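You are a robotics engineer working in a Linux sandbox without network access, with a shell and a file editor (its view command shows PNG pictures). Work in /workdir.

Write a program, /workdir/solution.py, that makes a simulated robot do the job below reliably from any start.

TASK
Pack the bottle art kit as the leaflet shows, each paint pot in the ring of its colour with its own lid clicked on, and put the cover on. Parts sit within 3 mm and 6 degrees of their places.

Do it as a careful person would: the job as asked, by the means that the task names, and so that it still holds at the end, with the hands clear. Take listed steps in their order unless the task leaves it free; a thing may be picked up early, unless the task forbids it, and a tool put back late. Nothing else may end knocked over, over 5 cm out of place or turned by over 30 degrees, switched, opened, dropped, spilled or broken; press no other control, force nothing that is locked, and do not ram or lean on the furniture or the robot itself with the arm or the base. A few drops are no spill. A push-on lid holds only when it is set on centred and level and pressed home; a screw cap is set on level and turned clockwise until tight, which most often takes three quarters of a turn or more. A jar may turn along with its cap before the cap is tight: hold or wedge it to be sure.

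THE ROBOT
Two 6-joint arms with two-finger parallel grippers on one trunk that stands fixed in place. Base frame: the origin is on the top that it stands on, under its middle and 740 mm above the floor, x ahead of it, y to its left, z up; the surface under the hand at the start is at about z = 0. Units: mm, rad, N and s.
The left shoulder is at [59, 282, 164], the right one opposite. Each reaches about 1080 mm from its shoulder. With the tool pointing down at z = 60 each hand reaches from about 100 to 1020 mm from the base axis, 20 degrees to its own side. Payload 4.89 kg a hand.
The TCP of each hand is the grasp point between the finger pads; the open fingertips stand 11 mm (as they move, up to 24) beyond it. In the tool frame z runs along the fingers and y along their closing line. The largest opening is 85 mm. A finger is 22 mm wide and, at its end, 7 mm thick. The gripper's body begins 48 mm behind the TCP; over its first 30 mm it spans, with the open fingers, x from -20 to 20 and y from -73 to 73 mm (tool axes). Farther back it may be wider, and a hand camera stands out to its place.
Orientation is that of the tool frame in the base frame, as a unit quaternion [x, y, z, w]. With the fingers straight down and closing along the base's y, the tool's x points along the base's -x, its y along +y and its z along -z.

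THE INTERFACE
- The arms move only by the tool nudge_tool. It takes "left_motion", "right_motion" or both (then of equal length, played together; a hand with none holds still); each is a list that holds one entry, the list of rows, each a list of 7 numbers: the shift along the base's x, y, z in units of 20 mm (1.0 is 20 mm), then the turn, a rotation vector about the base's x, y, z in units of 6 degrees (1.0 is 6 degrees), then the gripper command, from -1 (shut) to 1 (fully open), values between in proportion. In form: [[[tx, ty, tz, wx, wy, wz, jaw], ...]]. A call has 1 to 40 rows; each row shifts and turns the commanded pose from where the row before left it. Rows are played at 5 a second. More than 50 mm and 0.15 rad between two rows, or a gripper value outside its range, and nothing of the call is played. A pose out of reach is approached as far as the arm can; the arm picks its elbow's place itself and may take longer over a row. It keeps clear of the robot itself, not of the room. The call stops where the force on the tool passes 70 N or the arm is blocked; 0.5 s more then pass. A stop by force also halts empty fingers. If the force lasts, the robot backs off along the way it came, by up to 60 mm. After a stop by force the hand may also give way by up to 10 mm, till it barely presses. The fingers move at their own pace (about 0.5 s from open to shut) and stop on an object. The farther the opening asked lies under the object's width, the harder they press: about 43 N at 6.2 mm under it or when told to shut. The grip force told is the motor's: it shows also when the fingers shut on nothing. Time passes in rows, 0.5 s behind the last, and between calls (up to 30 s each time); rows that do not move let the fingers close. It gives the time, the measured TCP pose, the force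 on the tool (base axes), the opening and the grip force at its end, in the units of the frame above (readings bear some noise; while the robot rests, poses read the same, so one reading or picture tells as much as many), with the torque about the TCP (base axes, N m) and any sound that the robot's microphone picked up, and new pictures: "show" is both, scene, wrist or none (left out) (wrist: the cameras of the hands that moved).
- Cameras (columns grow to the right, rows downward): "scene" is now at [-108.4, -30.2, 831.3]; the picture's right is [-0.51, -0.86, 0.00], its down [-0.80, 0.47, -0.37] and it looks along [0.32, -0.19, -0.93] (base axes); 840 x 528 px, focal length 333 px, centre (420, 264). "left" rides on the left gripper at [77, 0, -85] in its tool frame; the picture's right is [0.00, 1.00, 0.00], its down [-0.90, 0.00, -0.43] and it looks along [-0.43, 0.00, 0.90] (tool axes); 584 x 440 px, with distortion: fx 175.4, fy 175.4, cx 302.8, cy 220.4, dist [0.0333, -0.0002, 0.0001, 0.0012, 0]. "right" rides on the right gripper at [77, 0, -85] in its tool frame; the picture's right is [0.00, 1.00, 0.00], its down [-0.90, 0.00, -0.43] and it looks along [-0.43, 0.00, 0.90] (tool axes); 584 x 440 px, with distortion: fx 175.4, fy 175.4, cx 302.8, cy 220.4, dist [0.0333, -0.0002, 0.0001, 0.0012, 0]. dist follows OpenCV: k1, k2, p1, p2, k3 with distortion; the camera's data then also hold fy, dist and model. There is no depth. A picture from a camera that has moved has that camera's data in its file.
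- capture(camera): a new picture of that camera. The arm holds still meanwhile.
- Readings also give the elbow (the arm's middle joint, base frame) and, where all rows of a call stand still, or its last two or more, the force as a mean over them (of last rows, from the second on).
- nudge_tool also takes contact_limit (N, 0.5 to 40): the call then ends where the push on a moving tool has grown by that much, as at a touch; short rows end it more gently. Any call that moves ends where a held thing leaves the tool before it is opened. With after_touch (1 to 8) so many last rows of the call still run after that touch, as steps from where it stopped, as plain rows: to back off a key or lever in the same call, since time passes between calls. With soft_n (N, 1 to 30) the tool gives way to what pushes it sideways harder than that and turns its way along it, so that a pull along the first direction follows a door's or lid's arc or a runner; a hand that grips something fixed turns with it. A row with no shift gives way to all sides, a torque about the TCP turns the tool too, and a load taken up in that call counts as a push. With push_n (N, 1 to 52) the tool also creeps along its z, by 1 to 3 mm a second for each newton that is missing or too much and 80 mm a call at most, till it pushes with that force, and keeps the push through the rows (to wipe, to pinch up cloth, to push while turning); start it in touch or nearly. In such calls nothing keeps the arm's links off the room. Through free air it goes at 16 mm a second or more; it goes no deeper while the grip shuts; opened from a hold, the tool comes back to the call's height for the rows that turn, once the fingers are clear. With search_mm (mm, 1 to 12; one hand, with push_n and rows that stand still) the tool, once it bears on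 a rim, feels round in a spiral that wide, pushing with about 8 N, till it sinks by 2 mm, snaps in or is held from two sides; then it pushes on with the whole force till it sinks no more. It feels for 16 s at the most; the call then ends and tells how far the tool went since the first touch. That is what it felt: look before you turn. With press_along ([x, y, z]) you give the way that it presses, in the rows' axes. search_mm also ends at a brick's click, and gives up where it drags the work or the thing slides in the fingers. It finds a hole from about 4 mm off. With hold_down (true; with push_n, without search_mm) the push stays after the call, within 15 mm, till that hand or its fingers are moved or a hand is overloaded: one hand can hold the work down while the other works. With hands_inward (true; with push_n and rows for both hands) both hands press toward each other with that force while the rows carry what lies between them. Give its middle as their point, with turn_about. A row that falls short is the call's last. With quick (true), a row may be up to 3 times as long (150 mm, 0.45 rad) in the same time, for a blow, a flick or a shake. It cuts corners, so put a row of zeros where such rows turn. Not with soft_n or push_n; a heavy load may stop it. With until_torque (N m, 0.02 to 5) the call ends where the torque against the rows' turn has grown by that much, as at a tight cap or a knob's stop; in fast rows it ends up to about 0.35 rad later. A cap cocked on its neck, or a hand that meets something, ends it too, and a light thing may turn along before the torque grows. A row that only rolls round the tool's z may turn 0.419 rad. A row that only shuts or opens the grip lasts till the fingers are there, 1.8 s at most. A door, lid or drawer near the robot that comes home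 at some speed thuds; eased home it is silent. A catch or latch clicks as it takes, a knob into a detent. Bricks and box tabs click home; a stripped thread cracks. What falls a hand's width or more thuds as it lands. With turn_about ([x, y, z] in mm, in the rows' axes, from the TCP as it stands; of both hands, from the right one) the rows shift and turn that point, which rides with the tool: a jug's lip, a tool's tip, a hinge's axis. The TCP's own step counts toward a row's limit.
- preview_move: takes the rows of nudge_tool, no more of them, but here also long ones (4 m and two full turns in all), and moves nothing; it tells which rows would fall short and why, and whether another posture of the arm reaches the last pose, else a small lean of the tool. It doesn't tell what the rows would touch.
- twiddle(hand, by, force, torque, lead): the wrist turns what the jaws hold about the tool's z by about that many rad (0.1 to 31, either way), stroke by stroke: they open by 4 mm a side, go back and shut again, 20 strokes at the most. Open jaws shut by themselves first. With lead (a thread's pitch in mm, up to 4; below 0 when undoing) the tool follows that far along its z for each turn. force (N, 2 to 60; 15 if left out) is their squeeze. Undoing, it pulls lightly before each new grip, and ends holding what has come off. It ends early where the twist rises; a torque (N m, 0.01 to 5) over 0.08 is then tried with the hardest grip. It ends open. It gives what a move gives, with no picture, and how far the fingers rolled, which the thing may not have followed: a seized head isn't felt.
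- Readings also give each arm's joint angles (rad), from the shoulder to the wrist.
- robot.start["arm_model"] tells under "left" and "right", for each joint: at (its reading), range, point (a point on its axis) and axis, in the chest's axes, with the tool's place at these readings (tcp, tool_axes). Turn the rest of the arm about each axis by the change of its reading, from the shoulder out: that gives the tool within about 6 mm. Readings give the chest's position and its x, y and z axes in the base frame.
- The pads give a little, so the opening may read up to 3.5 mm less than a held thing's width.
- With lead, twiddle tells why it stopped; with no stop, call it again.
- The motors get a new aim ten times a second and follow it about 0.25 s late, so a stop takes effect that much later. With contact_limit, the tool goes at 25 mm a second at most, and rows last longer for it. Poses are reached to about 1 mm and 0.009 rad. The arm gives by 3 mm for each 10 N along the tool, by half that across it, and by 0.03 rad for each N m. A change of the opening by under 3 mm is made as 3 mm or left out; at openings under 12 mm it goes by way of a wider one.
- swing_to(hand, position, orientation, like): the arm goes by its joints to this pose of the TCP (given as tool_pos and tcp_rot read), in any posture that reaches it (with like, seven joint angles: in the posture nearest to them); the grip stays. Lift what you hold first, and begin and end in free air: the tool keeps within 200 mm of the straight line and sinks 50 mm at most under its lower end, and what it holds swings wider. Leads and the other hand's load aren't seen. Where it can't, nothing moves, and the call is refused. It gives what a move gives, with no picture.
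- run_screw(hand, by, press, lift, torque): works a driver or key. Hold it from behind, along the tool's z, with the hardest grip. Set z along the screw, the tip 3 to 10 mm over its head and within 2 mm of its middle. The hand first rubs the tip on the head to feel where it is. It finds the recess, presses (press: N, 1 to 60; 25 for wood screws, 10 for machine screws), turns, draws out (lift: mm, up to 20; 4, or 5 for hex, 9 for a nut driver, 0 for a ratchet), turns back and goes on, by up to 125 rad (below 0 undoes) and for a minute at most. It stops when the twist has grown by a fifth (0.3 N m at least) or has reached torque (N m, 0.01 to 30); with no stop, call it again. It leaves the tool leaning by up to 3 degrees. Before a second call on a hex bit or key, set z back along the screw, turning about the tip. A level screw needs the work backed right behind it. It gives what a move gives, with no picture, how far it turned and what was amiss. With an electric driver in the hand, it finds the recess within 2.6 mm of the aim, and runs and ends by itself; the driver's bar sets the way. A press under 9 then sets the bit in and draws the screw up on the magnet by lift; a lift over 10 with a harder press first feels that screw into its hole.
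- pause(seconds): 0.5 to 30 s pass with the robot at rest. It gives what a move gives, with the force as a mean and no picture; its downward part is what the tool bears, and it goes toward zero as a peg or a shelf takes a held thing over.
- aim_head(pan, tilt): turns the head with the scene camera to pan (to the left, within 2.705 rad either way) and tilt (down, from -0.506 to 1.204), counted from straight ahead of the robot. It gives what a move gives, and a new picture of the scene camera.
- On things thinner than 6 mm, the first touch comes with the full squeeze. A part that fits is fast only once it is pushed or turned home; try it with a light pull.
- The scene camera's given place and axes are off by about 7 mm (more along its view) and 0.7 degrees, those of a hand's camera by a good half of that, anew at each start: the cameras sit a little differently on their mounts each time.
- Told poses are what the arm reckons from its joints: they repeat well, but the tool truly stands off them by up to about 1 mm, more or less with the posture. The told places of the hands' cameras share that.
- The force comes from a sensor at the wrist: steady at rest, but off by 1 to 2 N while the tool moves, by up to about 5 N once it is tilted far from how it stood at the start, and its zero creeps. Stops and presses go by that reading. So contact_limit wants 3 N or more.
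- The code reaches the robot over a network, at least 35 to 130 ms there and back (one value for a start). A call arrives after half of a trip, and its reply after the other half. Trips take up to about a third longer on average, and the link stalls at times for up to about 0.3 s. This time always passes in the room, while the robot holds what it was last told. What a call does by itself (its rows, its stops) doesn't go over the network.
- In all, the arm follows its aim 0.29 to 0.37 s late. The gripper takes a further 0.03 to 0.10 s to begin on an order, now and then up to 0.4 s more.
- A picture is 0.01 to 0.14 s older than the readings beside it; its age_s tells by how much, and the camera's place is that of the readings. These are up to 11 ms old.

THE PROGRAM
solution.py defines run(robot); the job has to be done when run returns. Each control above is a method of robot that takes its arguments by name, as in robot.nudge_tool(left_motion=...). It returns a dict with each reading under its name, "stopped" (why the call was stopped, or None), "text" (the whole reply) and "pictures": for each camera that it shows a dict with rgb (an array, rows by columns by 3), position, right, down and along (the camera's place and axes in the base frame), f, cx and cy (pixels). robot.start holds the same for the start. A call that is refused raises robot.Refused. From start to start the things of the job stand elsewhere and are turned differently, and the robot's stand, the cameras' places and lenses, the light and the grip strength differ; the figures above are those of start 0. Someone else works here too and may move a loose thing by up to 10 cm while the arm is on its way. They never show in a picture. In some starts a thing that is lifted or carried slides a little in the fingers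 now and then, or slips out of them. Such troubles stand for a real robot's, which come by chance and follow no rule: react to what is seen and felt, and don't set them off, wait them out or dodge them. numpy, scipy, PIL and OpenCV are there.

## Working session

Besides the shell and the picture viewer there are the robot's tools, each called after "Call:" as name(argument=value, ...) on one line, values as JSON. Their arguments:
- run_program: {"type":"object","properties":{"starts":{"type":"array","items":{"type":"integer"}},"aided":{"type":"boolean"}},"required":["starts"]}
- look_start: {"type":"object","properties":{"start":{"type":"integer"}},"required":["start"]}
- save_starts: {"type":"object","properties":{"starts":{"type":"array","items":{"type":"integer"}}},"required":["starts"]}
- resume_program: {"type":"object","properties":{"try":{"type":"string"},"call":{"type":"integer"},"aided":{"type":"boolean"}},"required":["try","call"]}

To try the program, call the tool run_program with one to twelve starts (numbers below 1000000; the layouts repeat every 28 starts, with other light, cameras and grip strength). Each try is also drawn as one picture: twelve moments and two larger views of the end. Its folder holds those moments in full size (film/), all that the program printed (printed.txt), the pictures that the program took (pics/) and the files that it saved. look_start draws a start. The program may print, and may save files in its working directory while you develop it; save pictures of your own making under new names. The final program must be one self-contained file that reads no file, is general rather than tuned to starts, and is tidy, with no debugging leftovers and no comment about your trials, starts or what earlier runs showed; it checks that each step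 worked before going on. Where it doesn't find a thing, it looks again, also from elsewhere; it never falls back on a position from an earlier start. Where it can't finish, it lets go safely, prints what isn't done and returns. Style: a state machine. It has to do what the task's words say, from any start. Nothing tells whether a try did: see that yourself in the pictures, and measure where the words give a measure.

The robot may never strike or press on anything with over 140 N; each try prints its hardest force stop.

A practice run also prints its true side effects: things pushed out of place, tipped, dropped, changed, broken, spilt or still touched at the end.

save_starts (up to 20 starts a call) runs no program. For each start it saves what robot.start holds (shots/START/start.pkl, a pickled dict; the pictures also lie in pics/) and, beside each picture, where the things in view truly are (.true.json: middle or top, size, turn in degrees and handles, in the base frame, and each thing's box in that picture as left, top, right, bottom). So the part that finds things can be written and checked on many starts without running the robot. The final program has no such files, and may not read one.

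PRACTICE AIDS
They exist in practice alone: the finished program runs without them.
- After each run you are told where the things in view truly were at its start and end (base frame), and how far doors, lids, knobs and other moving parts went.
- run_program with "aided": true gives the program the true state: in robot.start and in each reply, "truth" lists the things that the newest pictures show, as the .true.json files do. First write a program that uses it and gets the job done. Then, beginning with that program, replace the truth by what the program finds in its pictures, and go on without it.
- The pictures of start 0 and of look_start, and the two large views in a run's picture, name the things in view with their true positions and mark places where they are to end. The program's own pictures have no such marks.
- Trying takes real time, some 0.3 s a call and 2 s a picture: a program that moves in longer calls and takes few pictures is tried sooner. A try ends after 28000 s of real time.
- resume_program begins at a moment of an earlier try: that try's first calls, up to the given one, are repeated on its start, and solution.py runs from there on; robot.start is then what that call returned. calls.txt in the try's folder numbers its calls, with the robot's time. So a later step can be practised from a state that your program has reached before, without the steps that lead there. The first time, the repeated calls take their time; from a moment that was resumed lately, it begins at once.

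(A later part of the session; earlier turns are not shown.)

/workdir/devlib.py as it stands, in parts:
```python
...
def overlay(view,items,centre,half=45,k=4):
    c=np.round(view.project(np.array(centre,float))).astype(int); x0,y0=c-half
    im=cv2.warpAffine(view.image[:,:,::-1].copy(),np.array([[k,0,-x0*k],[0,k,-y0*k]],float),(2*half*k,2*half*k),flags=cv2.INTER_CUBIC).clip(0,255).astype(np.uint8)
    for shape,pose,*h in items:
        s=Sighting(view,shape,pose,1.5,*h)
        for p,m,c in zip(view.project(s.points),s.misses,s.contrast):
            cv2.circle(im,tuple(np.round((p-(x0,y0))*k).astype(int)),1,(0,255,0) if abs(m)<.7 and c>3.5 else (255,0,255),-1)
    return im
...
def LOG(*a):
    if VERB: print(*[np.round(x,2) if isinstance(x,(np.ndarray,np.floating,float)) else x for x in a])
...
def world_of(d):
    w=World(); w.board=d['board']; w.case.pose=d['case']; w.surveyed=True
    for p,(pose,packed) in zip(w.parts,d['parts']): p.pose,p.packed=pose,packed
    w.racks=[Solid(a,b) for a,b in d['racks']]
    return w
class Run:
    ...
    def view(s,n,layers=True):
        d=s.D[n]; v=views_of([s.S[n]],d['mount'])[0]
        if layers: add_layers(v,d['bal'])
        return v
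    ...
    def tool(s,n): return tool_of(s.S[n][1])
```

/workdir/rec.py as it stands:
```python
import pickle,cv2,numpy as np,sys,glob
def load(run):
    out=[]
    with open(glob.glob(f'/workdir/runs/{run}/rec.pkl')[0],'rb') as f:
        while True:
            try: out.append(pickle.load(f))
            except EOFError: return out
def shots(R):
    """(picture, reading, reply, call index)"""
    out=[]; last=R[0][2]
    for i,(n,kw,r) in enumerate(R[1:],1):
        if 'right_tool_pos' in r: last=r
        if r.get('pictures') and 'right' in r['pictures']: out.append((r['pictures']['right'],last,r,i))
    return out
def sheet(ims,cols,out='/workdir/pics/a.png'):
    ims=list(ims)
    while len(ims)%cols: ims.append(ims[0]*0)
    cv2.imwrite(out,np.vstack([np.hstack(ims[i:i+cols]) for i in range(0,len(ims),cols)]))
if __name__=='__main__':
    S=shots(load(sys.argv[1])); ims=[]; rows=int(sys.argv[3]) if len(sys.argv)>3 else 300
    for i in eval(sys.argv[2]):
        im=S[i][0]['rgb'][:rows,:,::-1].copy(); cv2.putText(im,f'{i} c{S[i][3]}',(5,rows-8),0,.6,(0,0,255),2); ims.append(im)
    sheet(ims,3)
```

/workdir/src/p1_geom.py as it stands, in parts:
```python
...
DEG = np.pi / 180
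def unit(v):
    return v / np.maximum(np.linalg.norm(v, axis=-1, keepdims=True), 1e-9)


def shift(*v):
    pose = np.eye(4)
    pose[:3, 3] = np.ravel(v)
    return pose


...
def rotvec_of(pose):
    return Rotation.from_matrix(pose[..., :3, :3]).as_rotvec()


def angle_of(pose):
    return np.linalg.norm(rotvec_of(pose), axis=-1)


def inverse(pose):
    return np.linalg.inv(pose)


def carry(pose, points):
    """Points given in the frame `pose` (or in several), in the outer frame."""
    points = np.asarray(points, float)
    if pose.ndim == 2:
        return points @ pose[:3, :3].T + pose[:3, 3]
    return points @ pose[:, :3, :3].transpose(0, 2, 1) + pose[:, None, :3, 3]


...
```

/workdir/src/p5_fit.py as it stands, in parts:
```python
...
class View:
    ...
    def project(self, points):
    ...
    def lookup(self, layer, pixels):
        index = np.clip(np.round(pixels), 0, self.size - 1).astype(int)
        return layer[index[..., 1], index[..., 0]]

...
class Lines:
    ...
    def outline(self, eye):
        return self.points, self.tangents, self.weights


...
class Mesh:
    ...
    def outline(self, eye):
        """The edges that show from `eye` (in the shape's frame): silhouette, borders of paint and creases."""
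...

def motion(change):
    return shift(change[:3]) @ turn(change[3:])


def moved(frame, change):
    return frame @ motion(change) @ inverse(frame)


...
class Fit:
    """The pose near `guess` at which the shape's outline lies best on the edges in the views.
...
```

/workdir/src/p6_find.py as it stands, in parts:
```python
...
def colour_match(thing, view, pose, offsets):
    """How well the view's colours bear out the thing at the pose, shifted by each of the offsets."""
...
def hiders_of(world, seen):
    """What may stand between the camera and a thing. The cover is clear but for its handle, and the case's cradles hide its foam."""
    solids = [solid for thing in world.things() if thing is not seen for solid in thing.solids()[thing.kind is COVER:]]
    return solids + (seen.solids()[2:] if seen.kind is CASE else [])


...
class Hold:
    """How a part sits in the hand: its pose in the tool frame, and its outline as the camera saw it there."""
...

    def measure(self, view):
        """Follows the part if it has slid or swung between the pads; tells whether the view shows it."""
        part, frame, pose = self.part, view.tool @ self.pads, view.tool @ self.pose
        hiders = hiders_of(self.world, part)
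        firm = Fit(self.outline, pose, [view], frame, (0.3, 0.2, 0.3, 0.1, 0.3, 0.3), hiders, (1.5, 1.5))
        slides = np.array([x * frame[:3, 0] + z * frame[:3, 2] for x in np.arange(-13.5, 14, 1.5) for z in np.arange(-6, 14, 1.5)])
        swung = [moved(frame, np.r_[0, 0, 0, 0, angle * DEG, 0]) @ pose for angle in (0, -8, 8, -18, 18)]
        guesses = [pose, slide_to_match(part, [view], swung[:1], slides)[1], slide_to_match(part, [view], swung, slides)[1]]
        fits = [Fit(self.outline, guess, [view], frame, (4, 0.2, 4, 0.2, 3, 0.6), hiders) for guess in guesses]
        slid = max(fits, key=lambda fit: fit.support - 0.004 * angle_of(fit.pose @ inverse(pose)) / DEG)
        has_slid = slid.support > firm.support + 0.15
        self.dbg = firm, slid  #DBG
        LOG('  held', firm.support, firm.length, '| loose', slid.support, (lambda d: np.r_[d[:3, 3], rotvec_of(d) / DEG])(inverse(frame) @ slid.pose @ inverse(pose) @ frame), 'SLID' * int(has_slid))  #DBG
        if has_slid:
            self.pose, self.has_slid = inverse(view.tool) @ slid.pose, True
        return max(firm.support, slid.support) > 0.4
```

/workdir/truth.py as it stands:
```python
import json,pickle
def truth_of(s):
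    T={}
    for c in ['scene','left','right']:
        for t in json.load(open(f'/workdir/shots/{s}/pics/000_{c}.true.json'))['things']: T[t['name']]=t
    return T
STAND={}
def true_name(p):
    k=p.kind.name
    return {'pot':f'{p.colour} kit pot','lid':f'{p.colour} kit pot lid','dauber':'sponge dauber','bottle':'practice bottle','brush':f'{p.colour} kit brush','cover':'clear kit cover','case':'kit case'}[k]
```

```bash
cd /workdir && cat src/p7*.py
```

```text
# ---------------------------------------------------------------------------
# The job, as a state machine: each state does one step, checks it and returns the next state
# ---------------------------------------------------------------------------
# Places (x, y) above which the camera looks the table over, and those for a wider search.
SURVEY = [(390, -480), (390, -270), (390, -60), (390, 130), (390, 300), (250, 280), (110, 240), (20, 230), (25, 130),
          (110, 60), (250, 100), (250, -150), (110, -130), (250, -400)]
OUTSKIRTS = [(250, -560), (400, -600), (470, -400), (470, 280), (380, 420), (200, 400), (-20, 270), (-20, 140), (30, -170), (140, -270)]
SURVEY_HEIGHT, SEARCH_HEIGHT = 170.0, 125.0
TOUCH = 4.0                 # N: what counts as a touch
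MOST_TRIES, MOST_SETBACKS = 14, 25


class Job:
    def __init__(self, robot):
        self.robot, self.arm, self.world = robot, Arm(robot), World()
        self.mount = told_mount(robot.start['pictures']['right'], self.arm.pose())
        self.balance = np.ones(3, np.float32)
        self.views = []             # of the latest survey or search
        self.part = None            # the part in work
        self.transfer = None
        self.hold = None            # of the part in the hand
        self.last_seen = {}         # where lost things were
        self.tries = Counter()
        self.audited = False

    # -- helpers
    def count(self, key, most, problem):
        self.tries[key] += 1
        if self.tries[key] > most:
            raise Stuck(problem)

    def look(self):
        view = View(self.robot.capture(camera='right')['pictures']['right'], self.arm.pose(), self.arm.width, self.mount)
        add_layers(view, self.balance)
        DUMP(self)  #DBG
        return view

    def route(self, goal):
        if self.hold is None:
            return plan_route(self.world.space(), self.arm.pose(), goal, max(self.arm.opening, self.arm.width))
        kind = self.part.kind
        return plan_route(self.world.space(self.part), self.arm.pose(), goal, kind.width, carry(self.hold.pose, kind.skin))

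    def go(self, goals):
        """Goes to the first of the goals to which a way is free, and returns its number, or None."""
        for number, goal in enumerate(goals):
            legs = self.route(goal)
            if legs:
                self.arm.follow(legs, 40 if self.hold is None else 28)
                return number
        return None

    def look_from(self, places, height, yaw=0.0):
        """Views from above those of the places that can be reached, with the hand turned to about that yaw."""
        views = []
        self.arm.opening = FULL_OPENING
        for x, y in places:
            tools = np.array([shift(x, y, height) @ turn((yaw + more * DEG) * Z) @ DOWN @ shift(-CAMERA_AT[0], 0, 0)
                              for more in (0, 30, -30, 60, -60, 90, -90, 135, -135, 180)])
            if self.go(tools[self.world.space().arm_room(tools, FULL_OPENING) > 0][:3]) is not None:
                views.append(self.look())
        return views

    def lose(self, thing):
        LOG('LOST', str(thing))  #DBG
        self.last_seen[thing] = thing.middle()
        if thing is not self.world.case:
            thing.pose, thing.packed = None, False

    def holding(self):
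        return self.hold is not None and abs(self.arm.width - self.part.kind.width) < 3.5

    def look_at_load(self):
        """Measures the held part and, in the same picture, the place that it is to go to."""
        if not self.holding():
            raise Trouble(f'the {self.part} slipped out of the fingers')
        view = self.look()
        if not self.hold.measure(view):
            raise Trouble(f'the {self.part} is not seen in the hand')
        self.part.pose = view.tool @ self.hold.pose
        if self.transfer.spot is None and not track_case(self.world, view):
            self.lose(self.world.case)
            raise Trouble('the case is not where it was')
        LOG('  load', REC.n, self.part.middle(), TRUE(self.part), 'off', np.array(self.world.offset(self.part)))  #DBG

    # -- states: finding things
    def park(self):
        self.look_from(SURVEY[:1], SURVEY_HEIGHT)
        self.arm.park_left()
        return self.survey

    def survey(self):
        self.count('survey', 3, 'the board and the case are not found')
        again = self.tries['survey'] > 1
        self.views = self.look_from(SURVEY + OUTSKIRTS * again, SURVEY_HEIGHT, 0.5 * again)
        self.balance = colour_balance(self.views)
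        for view in self.views:
            add_layers(view, self.balance)
        world = self.world
        world.board = find_board(self.views)
        found = candidates(world, world.case, self.views) if world.board is not None else []
        if not found:
            return self.survey
        world.case.pose = found[0][1]
        return self.check_camera

    def check_camera(self):
        """Looks at the case's rings with the wrist rolled four ways, and so learns how the camera sits."""
        world, close = self.world, []
        middle = carry(world.case.pose, (-40, 25, 0))
        joints = joints_for((shift(max(middle[0], 150), max(middle[1], -180), SEARCH_HEIGHT) @ DOWN)[None])
        for roll in (-120, -40, 40, 120):
            joints[0, 5] = roll * DEG
            if self.go(link_frames(joints)[-1]) is not None:
                close.append(self.look())
        found = calibrate(world, self.mount, close, self.views)
        if found is None:
            return self.survey
        self.mount, world.case.pose = found
        for view in self.views:
            view.set_mount(self.mount)
        identify(world, world.parts, self.views)
        world.note_racks()
        world.surveyed = all(part.pose is not None for part in world.parts)
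        return self.choose

    def search(self):
        """Looks for what is missing: around where it was, then all over the table, then from other sides."""
        world = self.world
        missing = [part for part in world.parts if part.pose is None]
        self.count('search', 4, 'not found: ' + ', '.join(map(str, missing or self.last_seen)))
        world.surveyed, yaw = False, yaw_of(self.arm.pose() @ DOWN.T)
        if self.tries['search'] == 1 and self.last_seen:
            views = []
            for place in self.last_seen.values():
                if not best_views(world, world.case, views, place)[2:]:
                    views += self.look_from(circle(65, 0, 4, place)[:, :2], SEARCH_HEIGHT + 10, yaw)
        else:
            views = self.look_from(SURVEY + OUTSKIRTS, SURVEY_HEIGHT, (0.5, 0, -0.5, 1)[self.tries['search'] - 1])
        world.surveyed = True
        if world.case in self.last_seen and not self.refind_case(views):
            return self.search
        identify(world, missing, views)
        world.note_racks() if not self.tries['transfer'] else None
        self.last_seen = {thing: place for thing, place in self.last_seen.items() if thing.pose is None}
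        if any(part.pose is None for part in missing):
            return self.search
        self.tries['search'] = 0
        return self.choose

    def refind_case(self, views):
        world = self.world
        guesses = [(world.case.pose, best_views(world, world.case, views, world.case.pose[:3, 3]))]
        for pose, shown in guesses + [found[1:] for found in candidates(world, world.case, views)[:3]]:
            before = world.case.pose
            world.set_case(pose)
            if any(track_case(world, view) for view in shown):
                return True
            world.set_case(before)
        return False

    # -- states: deciding
    def choose(self):
        """Takes up the leaflet's next step."""
        world = self.world
        if self.last_seen or any(part.pose is None for part in world.parts):
            return self.search
        part = self.part = next((part for part in world.parts if not part.packed), None)
        if part is None:
            return self.finish
        sideways, upward, angle = world.offset(part)
        LOG('CHOOSE', str(part), REC.n, round(REC.clock), np.array([sideways, upward, angle]))  #DBG
        if sideways < 2.6 and upward < part.kind.entry - 3 and angle < 5:
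            if upward < 2.2 and (part.clicked or part.kind is not LID):
                part.packed = True
                return self.choose
            if self.tries[part, 'press'] < 2:
                return self.press
        self.count(part, MOST_TRIES, f'the {part} does not go into its place')
        if not self.tries['transfer'] and self.tries['slide'] < 2 and plan_slide(world) is not None:
            return self.slide_case
        if part.kind is COVER and not self.audited:
            return self.audit
        self.transfer = plan_transfer(world, part, self.arm.pose()) or plan_clearing(world, part, self.arm.pose())
        if self.transfer is None:
            raise Stuck(f'the hand has no room to take the {part} to its place')
        self.part = self.transfer.part
        LOG('  plan', str(self.part), 'cost', self.transfer.pick.cost, 'lean', hand_lean(self.transfer.pick.tool[None]), 'open', self.transfer.pick.opening, 'spot', None if self.transfer.spot is None else self.transfer.spot[:3, 2:].T.ravel())  #DBG
        return self.approach

    def audit(self):
        """Before the cover goes on: is everything still in its place?"""
        world = self.world
        views = self.look_from(carry(world.case.pose, [(-50, 0, 0), (50, 0, 0)])[:, :2], SEARCH_HEIGHT, yaw_of(self.arm.pose() @ DOWN.T))
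        if not [view for view in views if track_case(world, view)]:
            self.lose(world.case)
            return self.search
        for part in world.parts:
            if part.packed and part.kind is not POT:
                fit = fit_seated(world, part, part.pose, views)
                LOG('  audit', str(part), fit.support, fit.length, fit.change * (1, 1, 1, 57, 57, 57))  #DBG
                part.pose, part.packed = fit.pose, False
                if fit.support < 0.45:
                    self.lose(part)
        self.audited = True
        return self.choose

    def slide_case(self):
        """With the shut fingers in its middle well, slides the case away from the robot's stand."""
        self.tries['slide'] += 1
        world, arm = self.world, self.arm
        step = plan_slide(world)
        arm.opening = 0.0
        tips = [world.case.pose @ shift(*WELLS['black'], -8) @ spin @ DOWN @ shift(0, 0, -fingertip(0)) for spin in POT.spins]
        tips = np.array(sorted(tips, key=lambda tool: angle_of(tool @ inverse(arm.pose()))))
        tips = tips[(world.space().arm_room(tips, 0) > 0) & (world.space().arm_room(shift(step) @ tips, 0) > 0)]
        number = self.go(raised(tool, LOOK_HEIGHT) for tool in tips[:4])
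        if number is None:
            return self.choose
        in_case = inverse(world.case.pose) @ tips[number]
        if not track_case(world, self.look()):
            self.lose(world.case)
            return self.search
        tool = world.case.pose @ in_case
        if not arm.feel([(raised(tool, 14), 5), (tool, 2)], TOUCH):
            arm.feel([(shift(step + 2.5 * unit(step)) @ tool, 2.5)], 15)
            world.set_case(shift((arm.pose() - tool)[:3, 3] * (1, 1, 0) - 2.5 * unit(step)) @ world.case.pose)
            arm.feel([(shift(-1.5 * unit(step)) @ arm.pose(), 1)], 15)
        arm.withdraw(LOOK_HEIGHT)
        if not track_case(world, self.look()):
            self.lose(world.case)
        return self.choose

    # -- states: a transfer
    def approach(self):
        """Goes above the part and makes sure that it and its neighbours are still where they were."""
        world, part, pick = self.world, self.part, self.transfer.pick
        self.arm.opening = max(pick.opening, part.kind.width + 18)
        if self.go([raised(pick.tool, LOOK_HEIGHT, pick.along)]) is None:
            self.look_from([(330, -100)], SURVEY_HEIGHT)
            return self.choose
        view = self.look()
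        for other in world.parts:
            if other is not part and not other.packed and gap(other.pose, part.pose) < 130 and best_views(world, other, [view], other.middle()):
                borne_out, fit = refit(world, other, view)
                if not borne_out and fit.share > 0.9 and fit.support < 0.35:
                    self.lose(other)
        borne_out, fit = refit(world, part, view)
        LOG('  look', REC.n, borne_out, fit.support, fit.length, (fit.pose - part.pose)[:3, 3], carry(fit.pose, part.kind.middle), TRUE(part))  #DBG
        if not borne_out:
            self.lose(part)
        if self.last_seen:
            return self.search
        part.pose = fit.pose
        tool = part.pose @ pick.grasp
        free = np.isfinite(rate_columns(world.space(part), tool[None], pick.along, (0, 4.5, 18, 35), pick.opening)[0])
        return self.grasp if free and gap(tool, pick.tool) < 5 else self.choose

    def grasp(self):
        arm, part, pick = self.arm, self.part, self.transfer.pick
        tool = part.pose @ pick.grasp
        if arm.opening != pick.opening:
            arm.set_opening(pick.opening)
        if arm.feel([(raised(tool, 40, pick.along), 5), (raised(tool, 6, pick.along), 5), (tool, 2)], TOUCH + 1) and gap(arm.pose(), tool) > 2:
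            arm.withdraw(40, pick.along)
            self.lose(part)
            raise Trouble(f'the fingers met something above the {part}')
        arm.heard_click = part.clicked = False
        arm.set_opening(max(part.kind.width - 14, 0))
        self.tries['transfer'] += 1
        self.tries[part, 'press'] = self.tries['aside'] = self.tries['carry'] = self.tries['insert'] = 0
        guess = shift((inverse(arm.pose()) @ tool)[:3, 3] * (1, 0, 1)) @ inverse(pick.grasp)
        self.hold = Hold(self.world, part, self.look(), guess)
        LOG('  grip', REC.n, arm.width, (inverse(arm.pose()) @ tool)[:3, 3], arm.force)  #DBG
        if not self.holding():
            raise Trouble(f'the fingers did not close on the {part}')
        upward = np.isfinite(rate_columns(self.world.space(part), tool[None], Z, (0, 18, 35, LOOK_HEIGHT), part.kind.width)[0])
        arm.withdraw(LOOK_HEIGHT, Z if upward else pick.along)
        return self.carry

    def carry(self):
        """Brings the part above its goal; goes on when a look shows that it is there."""
        if not self.holding():
            raise Trouble(f'the {self.part} slipped out of the fingers')
        self.tries['carry'] += 1
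        transfer = self.transfer
        up, near = transfer.surface()[:3, 2], self.arm.pose() if self.tries['carry'] > 1 else None
        tools = [raised(tool, ABOVE_PLACE, up) for _, tool, _ in transfer.places(self.hold.pose, near)[:6]]
        if self.tries['carry'] > 5 or self.go(tools) is None:
            raise Trouble(f'no way is free for the {self.part}')
        self.look_at_load()
        ways = transfer.places(self.hold.pose, self.arm.pose())
        if ways and angle_of(ways[0][1] @ inverse(self.arm.pose())) < 4 * DEG and gap(raised(ways[0][1], ABOVE_PLACE, up), self.arm.pose()) < 6:
            return self.insert if transfer.spot is None else self.set_down
        return self.carry

    def aim(self):
        """The tool's pose with the part at its goal, the height above that at which to let go, and the way up."""
        ways = self.transfer.places(self.hold.pose, self.arm.pose())
        if not ways or angle_of(ways[0][1] @ inverse(self.arm.pose())) > 12 * DEG:
            return None
        return ways[0][1], ways[0][2], self.transfer.surface()[:3, 2]

    def insert(self):
        """Lets the part down into its seat; where it meets the rim, lifts it and tries a little beside."""
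        arm, part, entry = self.arm, self.part, self.transfer.entry
        tool, drop, up = self.aim()
        arm.feel([(raised(tool, ABOVE_PLACE - 6, up), 5)] * (self.tries['insert'] == 0) + [(raised(tool, entry + 4, up), 5)], TOUCH + 1)
        self.look_at_load()
        aim = self.aim()
        if aim:
            tool, drop, up = aim
            beside = [(0, 0), (0, 0), (0.8, 0), (-0.8, 0), (0, 0.8), (0, -0.8), (1.6, 0), (-1.6, 0)][self.tries['insert']]
            tool = tool @ shift(*beside, 0)
            end = drop if drop else -1.2
            arm.feel([(raised(tool, entry + 3.5, up), 0.8), (raised(tool, max(entry - 3, end + 1), up), 1.2), (raised(tool, end, up), 1.6)], TOUCH)
            self.look_at_load()
            LOG('  INSERT', str(part), self.tries['insert'], 'drop', drop, 'force', arm.force, np.array(self.world.offset(part)))  #DBG
            sideways, upward, _ = self.world.offset(part)
            if upward < (entry + drop) / 2 and sideways < 4:
                return self.release
        self.tries['insert'] += 1
        if self.tries['insert'] >= 8:
            raise Trouble(f'the {part} keeps meeting the rim of its seat')
        if self.aim():
            return self.insert
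        arm.withdraw(25)
        return self.carry

    def set_down(self):
        tool, _, up = self.aim()
        self.arm.feel([(raised(tool, 5, up), 5), (raised(tool, -2.5, up), 1.2)], TOUCH)
        if gap(self.arm.pose(), tool) > 4 or not self.holding():
            raise Trouble(f'the {self.part} did not come down on the board')
        return self.release

    def release(self):
        arm, part, transfer = self.arm, self.part, self.transfer
        pose, up = arm.pose() @ self.hold.pose, transfer.surface()[:3, 2]
        arm.set_opening(part.kind.width + 5)
        self.hold = None
        if arm.width < part.kind.width + 2:
            arm.set_opening(part.kind.width + 7)
        goal = transfer.goal()
        part.pose = goal if part.kind.round else min((goal @ spin for spin in part.kind.spins), key=lambda p: angle_of(p @ inverse(pose)))
        if part.kind is LID and transfer.spot is None:
            arm.withdraw(14, up)
            return self.press
        arm.withdraw(LOOK_HEIGHT, up)
        return self.check

    def press(self):
        """Presses a lid on till it clicks, or another part down that stands proud, with the shut fingers."""
        arm, part, world = self.arm, self.part, self.world
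        self.tries[part, 'press'] += 1
        up = world.case.pose[:3, 2]
        top = part.middle() + up * ((carry(part.pose, part.kind.skin) - part.middle()) @ up).max()
        level = shift(top) @ turn(rotvec_of(world.case.pose))
        tools = np.array([level @ spin @ DOWN @ shift(0, 0, -fingertip(0)) for spin in POT.spins])
        cost = rate_columns(world.space(part), tools, up, (0, 8, 30, LOOK_HEIGHT), 0) + angle_of(tools @ inverse(arm.pose())) / DEG / 10
        tool = tools[cost.argmin()]
        arm.set_opening(0.0)
        if gap(arm.pose(), tool) > 15 or angle_of(tool @ inverse(arm.pose())) > 20 * DEG:
            arm.withdraw(25, up)
            if not np.isfinite(cost.min()) or self.go([raised(tool, 30, up)]) is None:
                raise Trouble(f'the hand has no room to press the {part}')
        arm.feel([(raised(tool, 4, up), 3), (raised(tool, -2, up), 1.2)], TOUCH)
        for force in (18, 32, 50) if part.kind is LID else (8,):
            if not (arm.heard_click and part.kind is LID):
                arm.stay(6, push_n=force)
                LOG('  push', force, arm.force, (arm.pose() - tool)[:3, 3])  #DBG
        part.clicked |= arm.heard_click
        arm.heard_click = False
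        arm.feel([(raised(arm.pose(), 12, up), 2)], 40)
        arm.opening = part.kind.width + 18
        arm.withdraw(LOOK_HEIGHT - 20, up)
        return self.check

    def check(self):
        """Looks whether the part is where it was put."""
        world, part = self.world, self.part
        view = self.look()
        if world.offset(part)[0] > 8:
            borne_out, fit = refit(world, part, view)
        else:
            in_case = inverse(world.case.pose) @ part.pose
            if not track_case(world, view) and part.kind is not COVER:
                self.lose(world.case)
            fit = fit_seated(world, part, world.case.pose @ in_case, [view])
            borne_out = fit.support > 0.5
        part.pose = fit.pose
        LOG('  check', REC.n, borne_out, fit.support, fit.length, fit.change * (1, 1, 1, 57, 57, 57), np.array(world.offset(part)), TRUE(part), TRUE(world.case))  #DBG
        if not borne_out:
            self.lose(part)
        elif part.kind is POT and world.offset(part)[0] < 2:
            world.part(LID, part.colour).place[:2, 3] = carry(inverse(world.case.pose) @ part.pose, (0, 0, 28))[:2]
        return self.choose

    # -- states: trouble and the end
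    def recover(self):
        """Frees the hand: a part that is still held is carried on or set aside, one that fell is looked for."""
        arm = self.arm
        if self.hold is not None and not self.holding():
            self.part.pose = arm.pose() @ self.hold.pose
            self.lose(self.part)
            self.hold = None
            arm.set_opening(max(arm.width, self.part.kind.width) + 5)
        load = None if self.hold is None else carry(self.hold.pose, self.part.kind.skin)
        if self.world.space(self.part).hand_room(arm.pose()[None], arm.width, load)[0] < 20:
            arm.withdraw(40)
        if self.hold is None:
            return self.choose if self.world.case.pose is not None and self.tries['survey'] else self.survey
        self.tries['aside'] += 1
        self.tries['carry'] = self.tries['insert'] = 0
        if self.tries['aside'] == 1 and not self.last_seen:
            return self.carry
        self.part.pose = arm.pose() @ self.hold.pose
        for spot in handy_spots(self.world, self.part) if self.tries['aside'] < 5 else ():
            self.transfer = Transfer(self.world, self.part, spot)
            if self.transfer.places(self.hold.pose):
                return self.carry if self.tries['aside'] < 4 else self.let_go
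        return self.let_go

    def let_go(self):
        """Lowers a part for which there is no better way till it touches something, and opens."""
        arm = self.arm
        arm.feel([(raised(arm.pose(), -arm.pose()[2, 3]), 3)], TOUCH)
        self.part.pose = arm.pose() @ self.hold.pose
        self.lose(self.part)
        self.hold = None
        arm.set_opening(arm.width + 8)
        arm.withdraw(LOOK_HEIGHT)
        return self.choose

    def finish(self):
        """Lets go of what may be held and takes the hand clear."""
        if self.holding():
            self.let_go()
        self.hold = None
        self.arm.opening = max(self.arm.opening, 40)
        tool = self.arm.pose()
        self.go(shift(x, y, max(tool[2, 3], 220)) @ shift(-tool[:3, 3]) @ tool for x, y in (tool[:2, 3], (330, -150), (330, 50)))


def run(robot):
    job = Job(robot)
    state = job.park
    while state is not None:
        try:
            try:
                state = state()
            except (Trouble, robot.Refused) as trouble:
                print(f'Setback: {trouble}.')
                LOG('SETBACK', REC.n, str(trouble))  #DBG
                job.count('setback', MOST_SETBACKS, 'too many setbacks')
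                state = job.recover if state != job.finish else None
        except Stuck as stuck:
            print(f'Cannot go on: {stuck}.')
            LOG('STUCK', REC.n, str(stuck))  #DBG
            state = job.finish if state != job.finish else None
    left = [str(part) for part in job.world.parts if not part.packed]
    print('Not done: ' + ', '.join(left) + '.' if left else 'The kit is packed and covered.')
```

View /workdir/start0/pics/000_scene.png

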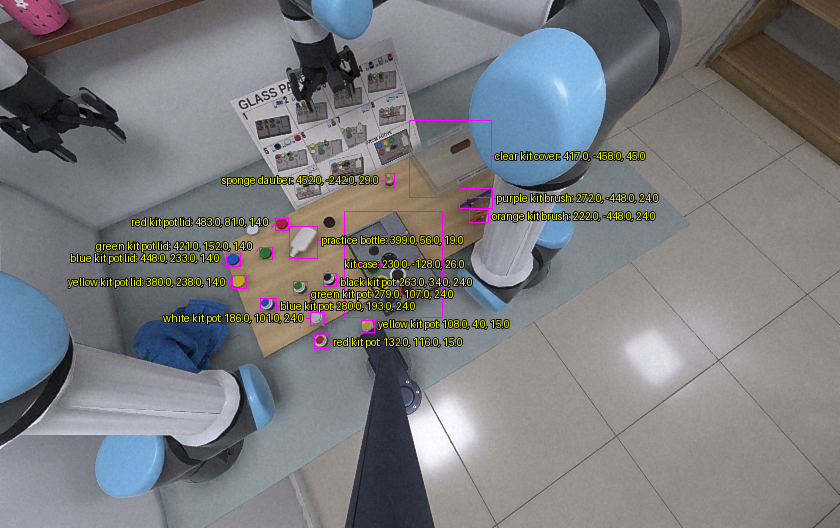

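```bash
cd /workdir && cat t_hold.py t_plan.py t_slide.py par.sh; ls runs; nproc; free -g
```

```text
from devlib import *
import sys,copy
rng=np.random.default_rng(0)
runs=[['016_start2','016_start5','016_start25'],['016_start4','016_start6','016_start13']][int(sys.argv[1])]
res=[]
for run in runs:
    r=Run(run); H=None
    for n,d in r.D.items():
        if d['state'] not in('grasp','look_at_load'): continue
        w=world_of(d); p=w.parts[d['part']]; v=r.view(n); t=r.truth(n,p)
        if d['state']=='grasp':
            tool=p.pose@d['grasp']; H=Hold(w,p,v,shift((inverse(v.tool)@tool)[:3,3]*(1,0,1))@inverse(d['grasp'])); k=0; continue
        H.world,H.part=w,p; k+=1; before=H.pose.copy(); H.has_slid=False
        ok=H.measure(v); f,s=H.dbg
        dd=lambda a,b:np.r_[carry(a,p.kind.middle)-carry(b,p.kind.middle),rotvec_of(a@inverse(b))[1]/DEG]
        e=dd(inverse(v.tool)@s.pose,before)
        res.append((p.kind.name,'real',k,f.support,s.support,e))
        if H.has_slid or not ok: print(run,n,k,p,ok,'firm %.2f loose %.2f'%(f.support,s.support),e,'err vs truth',(carry(v.tool@H.pose,p.kind.middle)-t['centre'])@v.tool[:3,:3] if t else '')
        if k==2 and not H.has_slid:
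            for _ in range(2):
                G=copy.copy(H); a=rng.uniform(-1.7,1.7); m=rng.uniform(3,10); G.pose=shift(-m*np.sin(a),0,-m*np.cos(a))@H.pose; G.measure(v)
                res.append((p.kind.name,'synth',m,G.dbg[0].support,G.dbg[1].support,dd(G.pose,H.pose)))
                if np.abs(res[-1][-1][:3]).max()>2: print('  synth miss',run,n,p,np.round([m*np.sin(a),m*np.cos(a)],1),'%.2f %.2f'%res[-1][3:5],res[-1][-1])
pickle.dump(res,open(f'hold{sys.argv[1]}.pkl','wb'))
from devlib import *
from truth import *
import time,sys
def world_of(s):
    T=truth_of(s); w=World(); w.surveyed=True
    b=T['purple kit brush']['centre']
    w.board=shift(b[0]+238,b[1]+265,0)
    for p in [w.case]+w.parts:
        t=T.get(true_name(p))
        if t is None:
            if p.kind is BRUSH: t=dict(T['purple kit brush']); t['centre']=[b[0]-50,b[1],24]
            else: continue
        p.pose=true_pose(p,t)
    w.note_racks()
    return w
if __name__=='__main__':
  for s in (range(int(sys.argv[1]),28,2) if len(sys.argv)<3 else eval(sys.argv[2])):
    t0=time.time(); w=world_of(s); tool=shift(350,-100,150)@DOWN; out=[]
    d=plan_slide(w)
    if d is not None: out.append(f'SLIDE {d}'); w.case.pose=shift(d)@w.case.pose
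    for p in w.parts:
      for _ in range(4*(p.pose is not None)):
        T=plan_transfer(w,p,tool) or plan_clearing(w,p,tool)
        if T is None: out.append(f'{p}: FAIL'); break
        k=T.pick; q=T.part; held=inverse(k.grasp); pl=T.places(held)
        r1=plan_route(w.space(),tool,raised(k.tool,LOOK_HEIGHT,k.along),k.opening)
        r2=plan_route(w.space(q),raised(k.tool,LOOK_HEIGHT,k.along),raised(pl[0][1],ABOVE_PLACE,T.surface()[:3,2]),q.kind.width,carry(held,q.kind.skin))
        if r1 is None or r2 is None or k.cost+pl[0][0]>8 or T.spot is not None: out.append(f"{q.colour[:3]}{q.kind.name[0]} l{hand_lean(k.tool[None])[0]:.0f}/{hand_lean(pl[0][1][None])[0]:.0f} o{k.opening-q.kind.width} c{k.cost:.0f}/{pl[0][0]:.0f}"+(' R1' if r1 is None else '')+(' R2' if r2 is None else '')+('' if T.spot is None else f' {q.middle().round()}->{carry(T.spot,q.kind.middle).round()}'))
        tool=raised(pl[0][1],55); q.pose=T.goal()
        if T.spot is None: break
      p.pose=w.case.pose@p.place; p.packed=True
    print(s,f'{time.time()-t0:.0f}s',' | '.join(out),flush=True)
from devlib import *
import sys
for run in sys.argv[1:]:
    r=Run(run); base=None
    for n,d in r.D.items():
        if d['state'] not in('grasp','look_at_load'): continue
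        p=World().parts[d['part']]; t=r.truth(n,p)
        if t is None: continue
        c=carry(inverse(r.tool(n)),np.array(t['centre'],float))
        if d['state']=='grasp': base=c; t0=t; yaw0=yaw_of(r.tool(n)); continue
        if base is not None and np.abs(c-base).max()>1.45: print(run,n,p,c-base,'tilt',t0['tilt'],t['tilt'],'lean',hand_lean(r.tool(n)[None]))
export OMP_NUM_THREADS=1 OPENBLAS_NUM_THREADS=1
(timeout 570 python3 "$1" 0 "${@:2}" > a.txt 2>&1 & timeout 570 python3 "$1" 1 "${@:2}" > b.txt 2>&1; wait); cat a.txt b.txt
002_start1
004_start2
005_start2
006_start2
007_start2
008_start2
009_start2
011_start0
011_start1
011_start19
011_start8
012_start10
012_start11
012_start13
012_start14
012_start18
012_start22
012_start23
012_start25
012_start4
012_start5
012_start6
012_start7
013_start16
013_start9
014_start16
014_start9
015_start9
016_start0
016_start1
016_start11
016_start13
016_start19
016_start2
016_start20
016_start25
016_start3
016_start4
016_start5
016_start6
017_start6
018_start12
018_start16
018_start9
2
               total        used        free      shared  buff/cache   available
Mem:               3           0           3           0           0           3
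Swap:              0           0           0
```

```bash
cd /workdir && cat t16.py && python3 - <<'E'
import re
s=open('src/p6_find.py').read()
i=s.index("    def measure(self, view):")
s=s[:i]+'''    def measure(self, view):
        """Follows the part if it has slid or swung between the pads; tells whether the view shows it."""
        part, frame, pose = self.part, view.tool @ self.pads, view.tool @ self.pose
        hiders = hiders_of(self.world, part)
        firm = slid = Fit(self.outline, pose, [view], frame, (0.3, 0.2, 0.3, 0.1, 0.3, 0.3), hiders, (1.5, 1.5))
        if firm.support < 0.6:
            slides = np.array([x * frame[:3, 0] + z * frame[:3, 2] for x in range(-14, 15) for z in range(-4, 13)])
            swung = [moved(frame, np.r_[0, 0, 0, 0, angle * DEG, 0]) @ pose for angle in (0, -4, 4, -9, 9, -15, 15, -22, 22)]
            scores = np.array([edge_match(view, self.outline, each, slides) + 0.3 * colour_match(part, view, each, slides) for each in swung])
            guesses = [shift(slides[row.argmax()]) @ each for row, each in zip(scores, swung)]
            guesses = [pose, guesses[0]] + [guesses[i] for i in np.argsort(-scores.max(1))[:2] if i]
            fits = [Fit(self.outline, guess, [view], frame, (2, 0.2, 2, 0.2, 2, 0.6), hiders, (2.5, 2, 1.5, 1.5)) for guess in guesses]
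            slid = max(fits, key=lambda fit: fit.support - 0.006 * angle_of(fit.pose @ inverse(pose)) / DEG)
        has_slid = slid.support > firm.support + 0.2
        self.dbg = firm, slid  #DBG
        LOG('  held', firm.support, firm.length, '| loose', slid.support, (lambda d: np.r_[d[:3, 3], rotvec_of(d) / DEG])(inverse(frame) @ slid.pose @ inverse(pose) @ frame), 'SLID' * int(has_slid))  #DBG
        if has_slid:
            self.pose, self.has_slid = inverse(view.tool) @ slid.pose, True
        return max(firm.support, slid.support) > 0.4
'''
open('src/p6_find.py','w').write(s)
s=open('src/p5_fit.py').read()
s=s.replace('''def motion(change):''','''def edge_match(view, shape, pose, offsets):
    """The share of the shape's outline that lies on edges, with the pose shifted by each of the offsets."""
    points, tangents, weights = shape.outline(carry(inverse(pose), view.eye))
    points = carry(pose, points) + offsets[:, None]
    pixels = view.project(points)
    normals = unit(view.project(points + 0.1 * tangents @ pose[:3, :3].T) - pixels)[..., ::-1] * (1, -1)
    sides = [cv2.remap(view.image, (pixels + side * normals).astype(np.float32), None, cv2.INTER_LINEAR) for side in (-1, 1)]
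    contrast = np.linalg.norm(sides[0] - sides[1], axis=-1) * view.lookup(view.free, pixels)
    return (contrast / (contrast + 20)) @ weights / weights.sum()


def motion(change):''')
open('src/p5_fit.py','w').write(s)
E
sh par.sh t_hold.py
```

```text
from devlib import *
import sys
r=Run(sys.argv[1]); ims=[]
for n in eval(sys.argv[2]):
    d=r.D[n]; w=world_of(d); p=w.parts[d['part']]; v=r.view(n,False)
    pose=v.tool@d['held'] if d['held'] is not None else p.pose
    ims.append(overlay(v,[(outline_of(p),pose,hiders_of(w,p))],carry(pose,p.kind.middle),int(sys.argv[3]),int(sys.argv[4])))
sheet(ims,int(sys.argv[5]))
  synth miss 016_start2 49 green pot [-3.1  0. ] 0.64 0.64 [ 3.12  0.   -0.03 -0.  ]
016_start2 275 1 white bottle True firm 0.31 loose 0.95 [ 4.64 -0.07  2.31  2.23] err vs truth [ 0.74 -0.02  0.83]
  synth miss 016_start2 277 white bottle [-2.1  3.4] 0.68 0.68 [ 2.14  0.   -3.44  0.  ]
  synth miss 016_start5 49 green pot [-2.7  2. ] 0.63 0.63 [ 2.67  0.   -2.05 -0.  ]
  synth miss 016_start5 64 yellow pot [-1.4  4.2] 0.66 0.66 [ 1.4   0.   -4.16 -0.  ]
  synth miss 016_start5 64 yellow pot [-6.9  1.3] 0.34 0.94 [-2.87  0.12  5.08  0.83]
  synth miss 016_start5 79 blue pot [-4.9  6. ] 0.67 0.67 [ 4.87  0.   -5.97  0.  ]
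016_start5 168 1 white pot True firm 0.29 loose 0.69 [ 0.75 -0.    0.6   0.06] err vs truth [-0.75 -0.03  0.27]
  synth miss 016_start5 266 sponge dauber [-4.8  4.7] 0.66 0.66 [ 4.84  0.   -4.74 -0.  ]
  synth miss 016_start5 266 sponge dauber [-1.8  9.3] 0.35 0.93 [ 6.91 -0.11 -8.18  0.29]
  synth miss 016_start5 313 orange brush [3.4 0.4] 0.65 0.65 [-3.44  0.   -0.39  0.  ]
  synth miss 016_start5 313 orange brush [3.2 1.4] 0.69 0.69 [-3.18  0.   -1.38  0.  ]
016_start5 330 1 clear cover True firm 0.34 loose 0.91 [-0.13 -0.03  4.07  0.26] err vs truth [ 0.38 -0.69  0.07]
  synth miss 016_start25 59 green pot [-3.4  3.2] 0.61 0.61 [ 3.43  0.   -3.2  -0.  ]
  synth miss 016_start25 74 yellow pot [-4.8  1.5] 0.40 0.86 [-1.33 -0.04  3.21  1.5 ]
  synth miss 016_start25 74 yellow pot [2.  6.6] 0.31 0.85 [-1.23 -0.05  2.88  0.6 ]
  synth miss 016_start25 89 blue pot [-3.9  4.4] 0.69 0.69 [ 3.88  0.   -4.43 -0.  ]
  synth miss 016_start25 226 black lid [-2.4  5.5] 0.51 0.94 [-0.89 -0.02  2.14 -3.67]
016_start25 245 1 white lid True firm 0.36 loose 0.87 [-1.68 -0.   -0.85  0.14] err vs truth 
  synth miss 016_start25 247 white lid [-6.4  6.4] 0.70 0.70 [ 6.38  0.   -6.41 -0.  ]
016_start25 265 1 red lid True firm 0.00 loose 0.96 [ 8.7  -0.02  5.66 -0.12] err vs truth [-0.54  0.6   1.59]
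  synth miss 016_start4 64 yellow pot [8.2 4.5] 0.00 1.00 [-8.24  0.   -4.61  0.  ]
  synth miss 016_start4 64 yellow pot [2.9 7.6] 1.00 1.00 [-2.88  0.   -7.58 -0.  ]
  synth miss 016_start4 274 sponge dauber [3.9 2.6] 0.21 0.89 [ 2.41 -0.02 -1.57  5.21]
  synth miss 016_start4 304 purple brush [-2.7  2. ] 0.80 0.80 [ 2.67  0.   -2.05  0.  ]
  synth miss 016_start6 49 green pot [-1.4  4.2] 0.74 0.74 [ 1.4   0.   -4.16 -0.  ]
  synth miss 016_start6 49 green pot [-6.9  1.3] 0.65 0.65 [ 6.95  0.   -1.26 -0.  ]
  synth miss 016_start6 79 blue pot [-1.7  3.4] 0.66 0.66 [ 1.66  0.   -3.35  0.  ]
  synth miss 016_start6 278 white lid [-0.3  4.6] 0.50 0.62 [ 0.31  0.   -4.62 -0.  ]
  synth miss 016_start6 278 white lid [8.1 4.9] 0.17 0.85 [-0.48 -0.01  2.38  0.15]
  synth miss 016_start6 300 red lid [-4.8  4.7] 0.61 0.61 [ 4.84  0.   -4.74  0.  ]
  synth miss 016_start6 321 sponge dauber [-8.1  0.1] 0.23 0.85 [ 5.8   0.07 -4.61  0.75]
  synth miss 016_start6 321 sponge dauber [1.2 3. ] 0.38 0.83 [ 6.1   0.08 -5.12  0.44]
  synth miss 016_start6 363 purple brush [3.4 0.4] 0.70 0.70 [-3.44  0.   -0.39  0.  ]
  synth miss 016_start6 363 purple brush [3.2 1.4] 0.68 0.68 [-3.18  0.   -1.38  0.  ]
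  synth miss 016_start13 49 green pot [-3.   5.2] 0.68 0.68 [ 3.04  0.   -5.19  0.  ]
  synth miss 016_start13 64 yellow pot [-3.4  3.2] 0.64 0.64 [ 3.43  0.   -3.2  -0.  ]
  synth miss 016_start13 64 yellow pot [4.4 1.1] 0.23 0.90 [-2.26  0.03  4.12  0.01]
  synth miss 016_start13 114 yellow lid [6.5 3.5] 0.09 0.88 [-1.77 -0.03  2.65 -2.99]
  synth miss 016_start13 114 yellow lid [5.6 0.1] 0.39 0.87 [-1.9  -0.03  2.84 -3.13]
  synth miss 016_start13 243 red lid [-6.4  6.4] 0.70 0.70 [ 6.38  0.   -6.41  0.  ]
  synth miss 016_start13 264 sponge dauber [6.3 1.8] 0.57 0.92 [ 5.98  0.09 -6.64  0.46]
  synth miss 016_start13 294 purple brush [5.2 8.2] 0.25 0.91 [-0.9   0.12  2.15 -1.08]
  synth miss 016_start13 294 purple brush [8.2 1. ] 0.32 0.99 [-2.86  0.23  6.62 -3.53]
  synth miss 016_start13 311 purple brush [4.5 1.6] 0.63 0.63 [-4.45  0.   -1.6  -0.  ]
  synth miss 016_start13 311 purple brush [-7.2  2.6] 0.62 0.62 [ 7.22  0.   -2.64 -0.  ]
  synth miss 016_start13 326 orange brush [2.8 3.1] 0.69 0.69 [-2.78  0.   -3.11  0.  ]
```

```bash
cd /workdir && cat > t17.py <<'E'
from devlib import *
import sys
ims=[]
for run,n0,ns in eval(sys.argv[1]):
    r=Run(run); ks=[k for k in r.D if k<=n0 and r.D[k]['state']=='grasp']; n=ks[-1]; d=r.D[n]
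    w=world_of(d); p=w.parts[d['part']]; v=r.view(n); tool=p.pose@d['grasp']; H=Hold(w,p,v,shift((inverse(v.tool)@tool)[:3,3]*(1,0,1))@inverse(d['grasp']))
    for m in [k for k in r.D if k>=n][:ns]:
        v=r.view(m); w=world_of(r.D[m]); p=w.parts[d['part']]
        ims.append(overlay(v,[(H.outline,v.tool@H.pose,hiders_of(w,p))],carry(v.tool@H.pose,p.kind.middle),36,4))
sheet(ims,4)
E
python3 t17.py "[('016_start4',64,4),('016_start6',49,4),('016_start5',168,4),('016_start25',245,4),('016_start13',264,4)]"
```

```text
(no output)
```

View /workdir/pics/a.png

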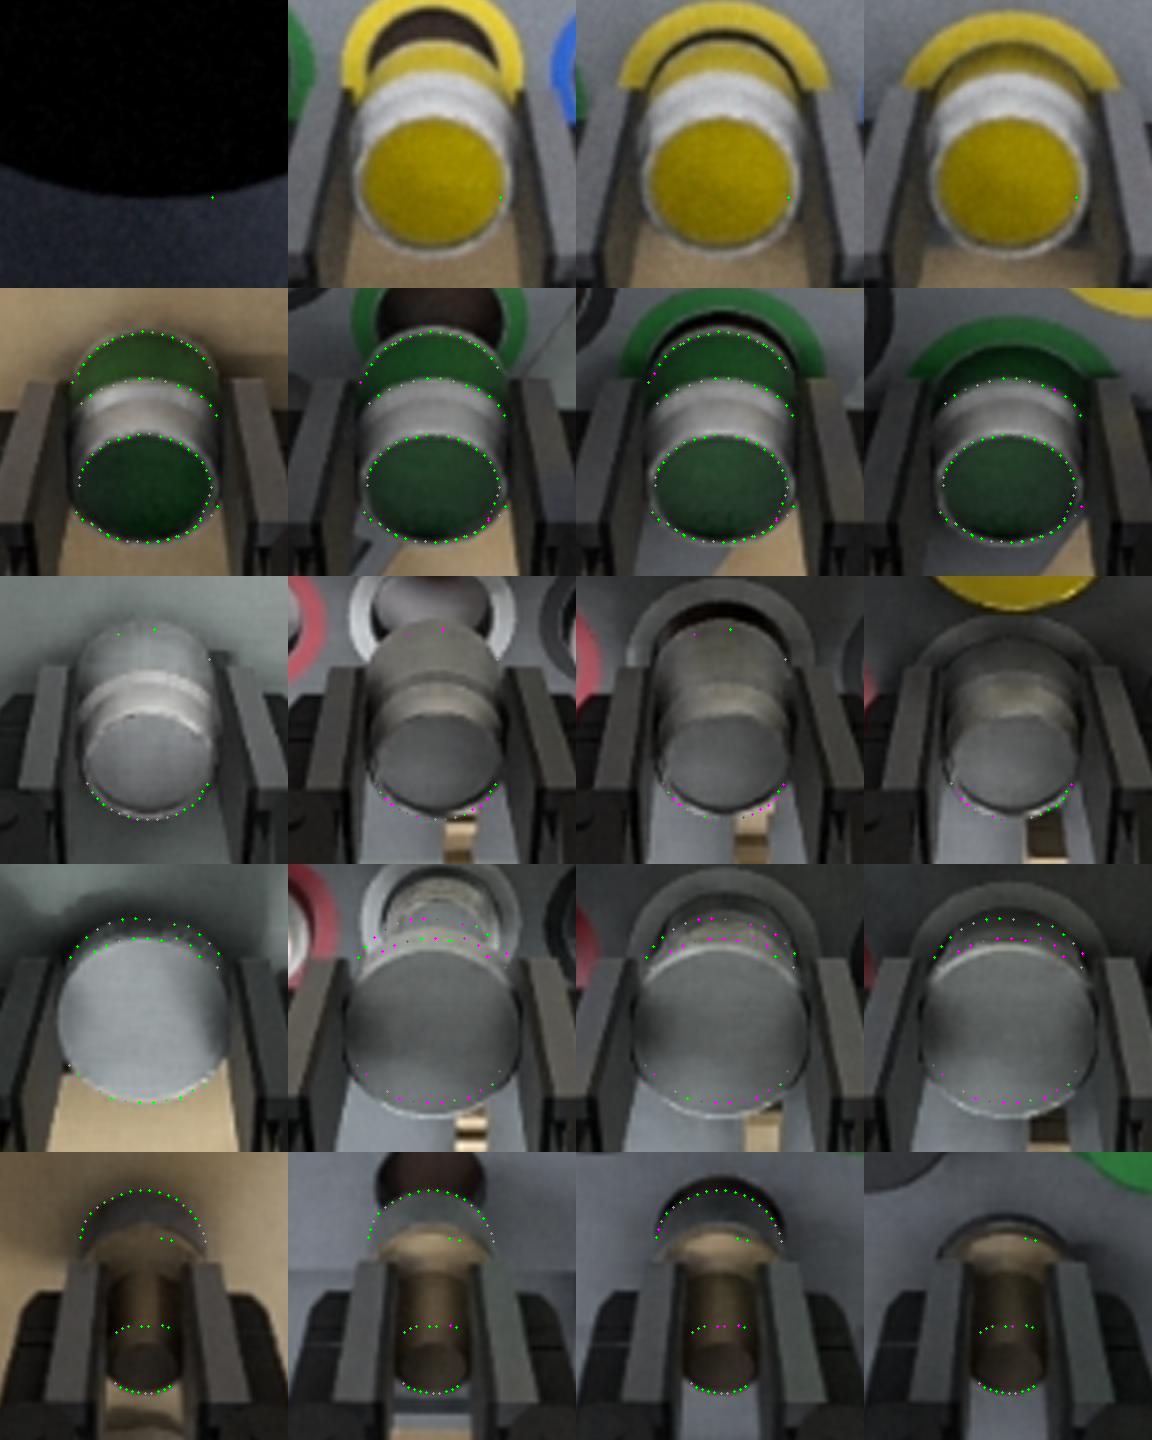

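```bash
cd /workdir && sed -i 's/res.append((p.kind.name,.real.,k,f.support,s.support,e))/res.append((p.kind.name,"real",k,f.support,s.support,e,f.change,str(p),run,n))/; s/res.append((p.kind.name,.synth.,m,G.dbg\[0\].support,G.dbg\[1\].support,dd(G.pose,H.pose)))/res.append((p.kind.name,"synth",m,G.dbg[0].support,G.dbg[1].support,dd(G.pose,H.pose),G.dbg[0].change))/; /synth miss/d' t_hold.py && sh par.sh t_hold.py >/dev/null; python3 - <<'E'
import pickle,numpy as np
np.set_printoptions(precision=2,suppress=True,linewidth=200)
R=pickle.load(open('/workdir/hold0.pkl','rb'))+pickle.load(open('/workdir/hold1.pkl','rb'))
for kind in ('pot','lid','dauber','bottle','brush','cover'):
    for k in (1,2,3):
        a=[r for r in R if r[0]==kind and r[1]=='real' and min(r[2],3)==k]
        if a: print(kind,k,len(a),'support',np.percentile([r[3] for r in a],[0,10,50]),'change',np.percentile([np.linalg.norm(r[6][:3]) for r in a],[50,90,100]))
    a=[r for r in R if r[0]==kind and r[1]=='synth' and r[3]>=0.6]
    print('   synth undetected',[(round(r[2],1),round(r[3],2),round(np.linalg.norm(r[6][:3]),1)) for r in a])
E
```

```text
pot 1 36 support [0.29 0.84 0.94] change [0.08 0.15 0.26]
pot 2 36 support [0.76 0.83 0.94] change [0.09 0.18 0.23]
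pot 3 36 support [0.72 0.82 0.9 ] change [0.1  0.19 0.22]
   synth undetected [(3.1, np.float64(0.64), np.float64(0.7)), (3.4, np.float64(0.63), np.float64(0.3)), (4.4, np.float64(0.66), np.float64(0.6)), (7.7, np.float64(0.67), np.float64(0.2)), (4.7, np.float64(0.61), np.float64(0.3)), (5.9, np.float64(0.69), np.float64(0.3)), (8.1, np.float64(1.0), np.float64(0.0)), (4.4, np.float64(0.74), np.float64(0.6)), (7.1, np.float64(0.65), np.float64(0.1)), (3.7, np.float64(0.66), np.float64(0.3)), (6.0, np.float64(0.68), np.float64(0.3)), (4.7, np.float64(0.64), np.float64(0.3))]
lid 1 36 support [0.   0.84 0.94] change [0.05 0.08 0.38]
lid 2 36 support [0.72 0.83 0.93] change [0.05 0.09 0.5 ]
lid 3 39 support [0.61 0.74 0.87] change [0.07 0.13 0.46]
   synth undetected [(9.0, np.float64(0.7), np.float64(0.1)), (6.8, np.float64(0.61), np.float64(0.1)), (9.0, np.float64(0.7), np.float64(0.3))]
dauber 1 5 support [0.81 0.82 0.96] change [0.04 0.21 0.31]
dauber 2 5 support [0.83 0.85 0.91] change [0.04 0.22 0.31]
dauber 3 5 support [0.7  0.71 0.93] change [0.03 0.16 0.25]
   synth undetected [(6.8, np.float64(0.66), np.float64(0.2))]
bottle 1 5 support [0.31 0.56 0.95] change [0.11 0.13 0.14]
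bottle 2 5 support [0.93 0.93 0.94] change [0.07 0.22 0.29]
bottle 3 5 support [0.9  0.92 0.95] change [0.04 0.2  0.29]
   synth undetected [(4.1, np.float64(0.68), np.float64(0.6))]
brush 1 7 support [0.72 0.73 0.79] change [0.06 0.08 0.1 ]
brush 2 7 support [0.76 0.78 0.92] change [0.04 0.09 0.1 ]
brush 3 9 support [0.84 0.92 0.95] change [0.07 0.07 0.08]
   synth undetected [(3.5, np.float64(0.65), np.float64(0.1)), (3.5, np.float64(0.69), np.float64(0.1)), (3.4, np.float64(0.8), np.float64(0.1)), (3.5, np.float64(0.7), np.float64(0.1)), (3.5, np.float64(0.68), np.float64(0.1)), (4.7, np.float64(0.63), np.float64(0.2)), (7.7, np.float64(0.62), np.float64(0.2)), (4.2, np.float64(0.69), np.float64(0.1))]
cover 1 4 support [0.34 0.51 0.92] change [0.08 0.17 0.21]
cover 2 2 support [0.91 0.91 0.94] change [0.05 0.07 0.08]
cover 3 2 support [0.88 0.88 0.9 ] change [0.07 0.08 0.08]
   synth undetected []
```

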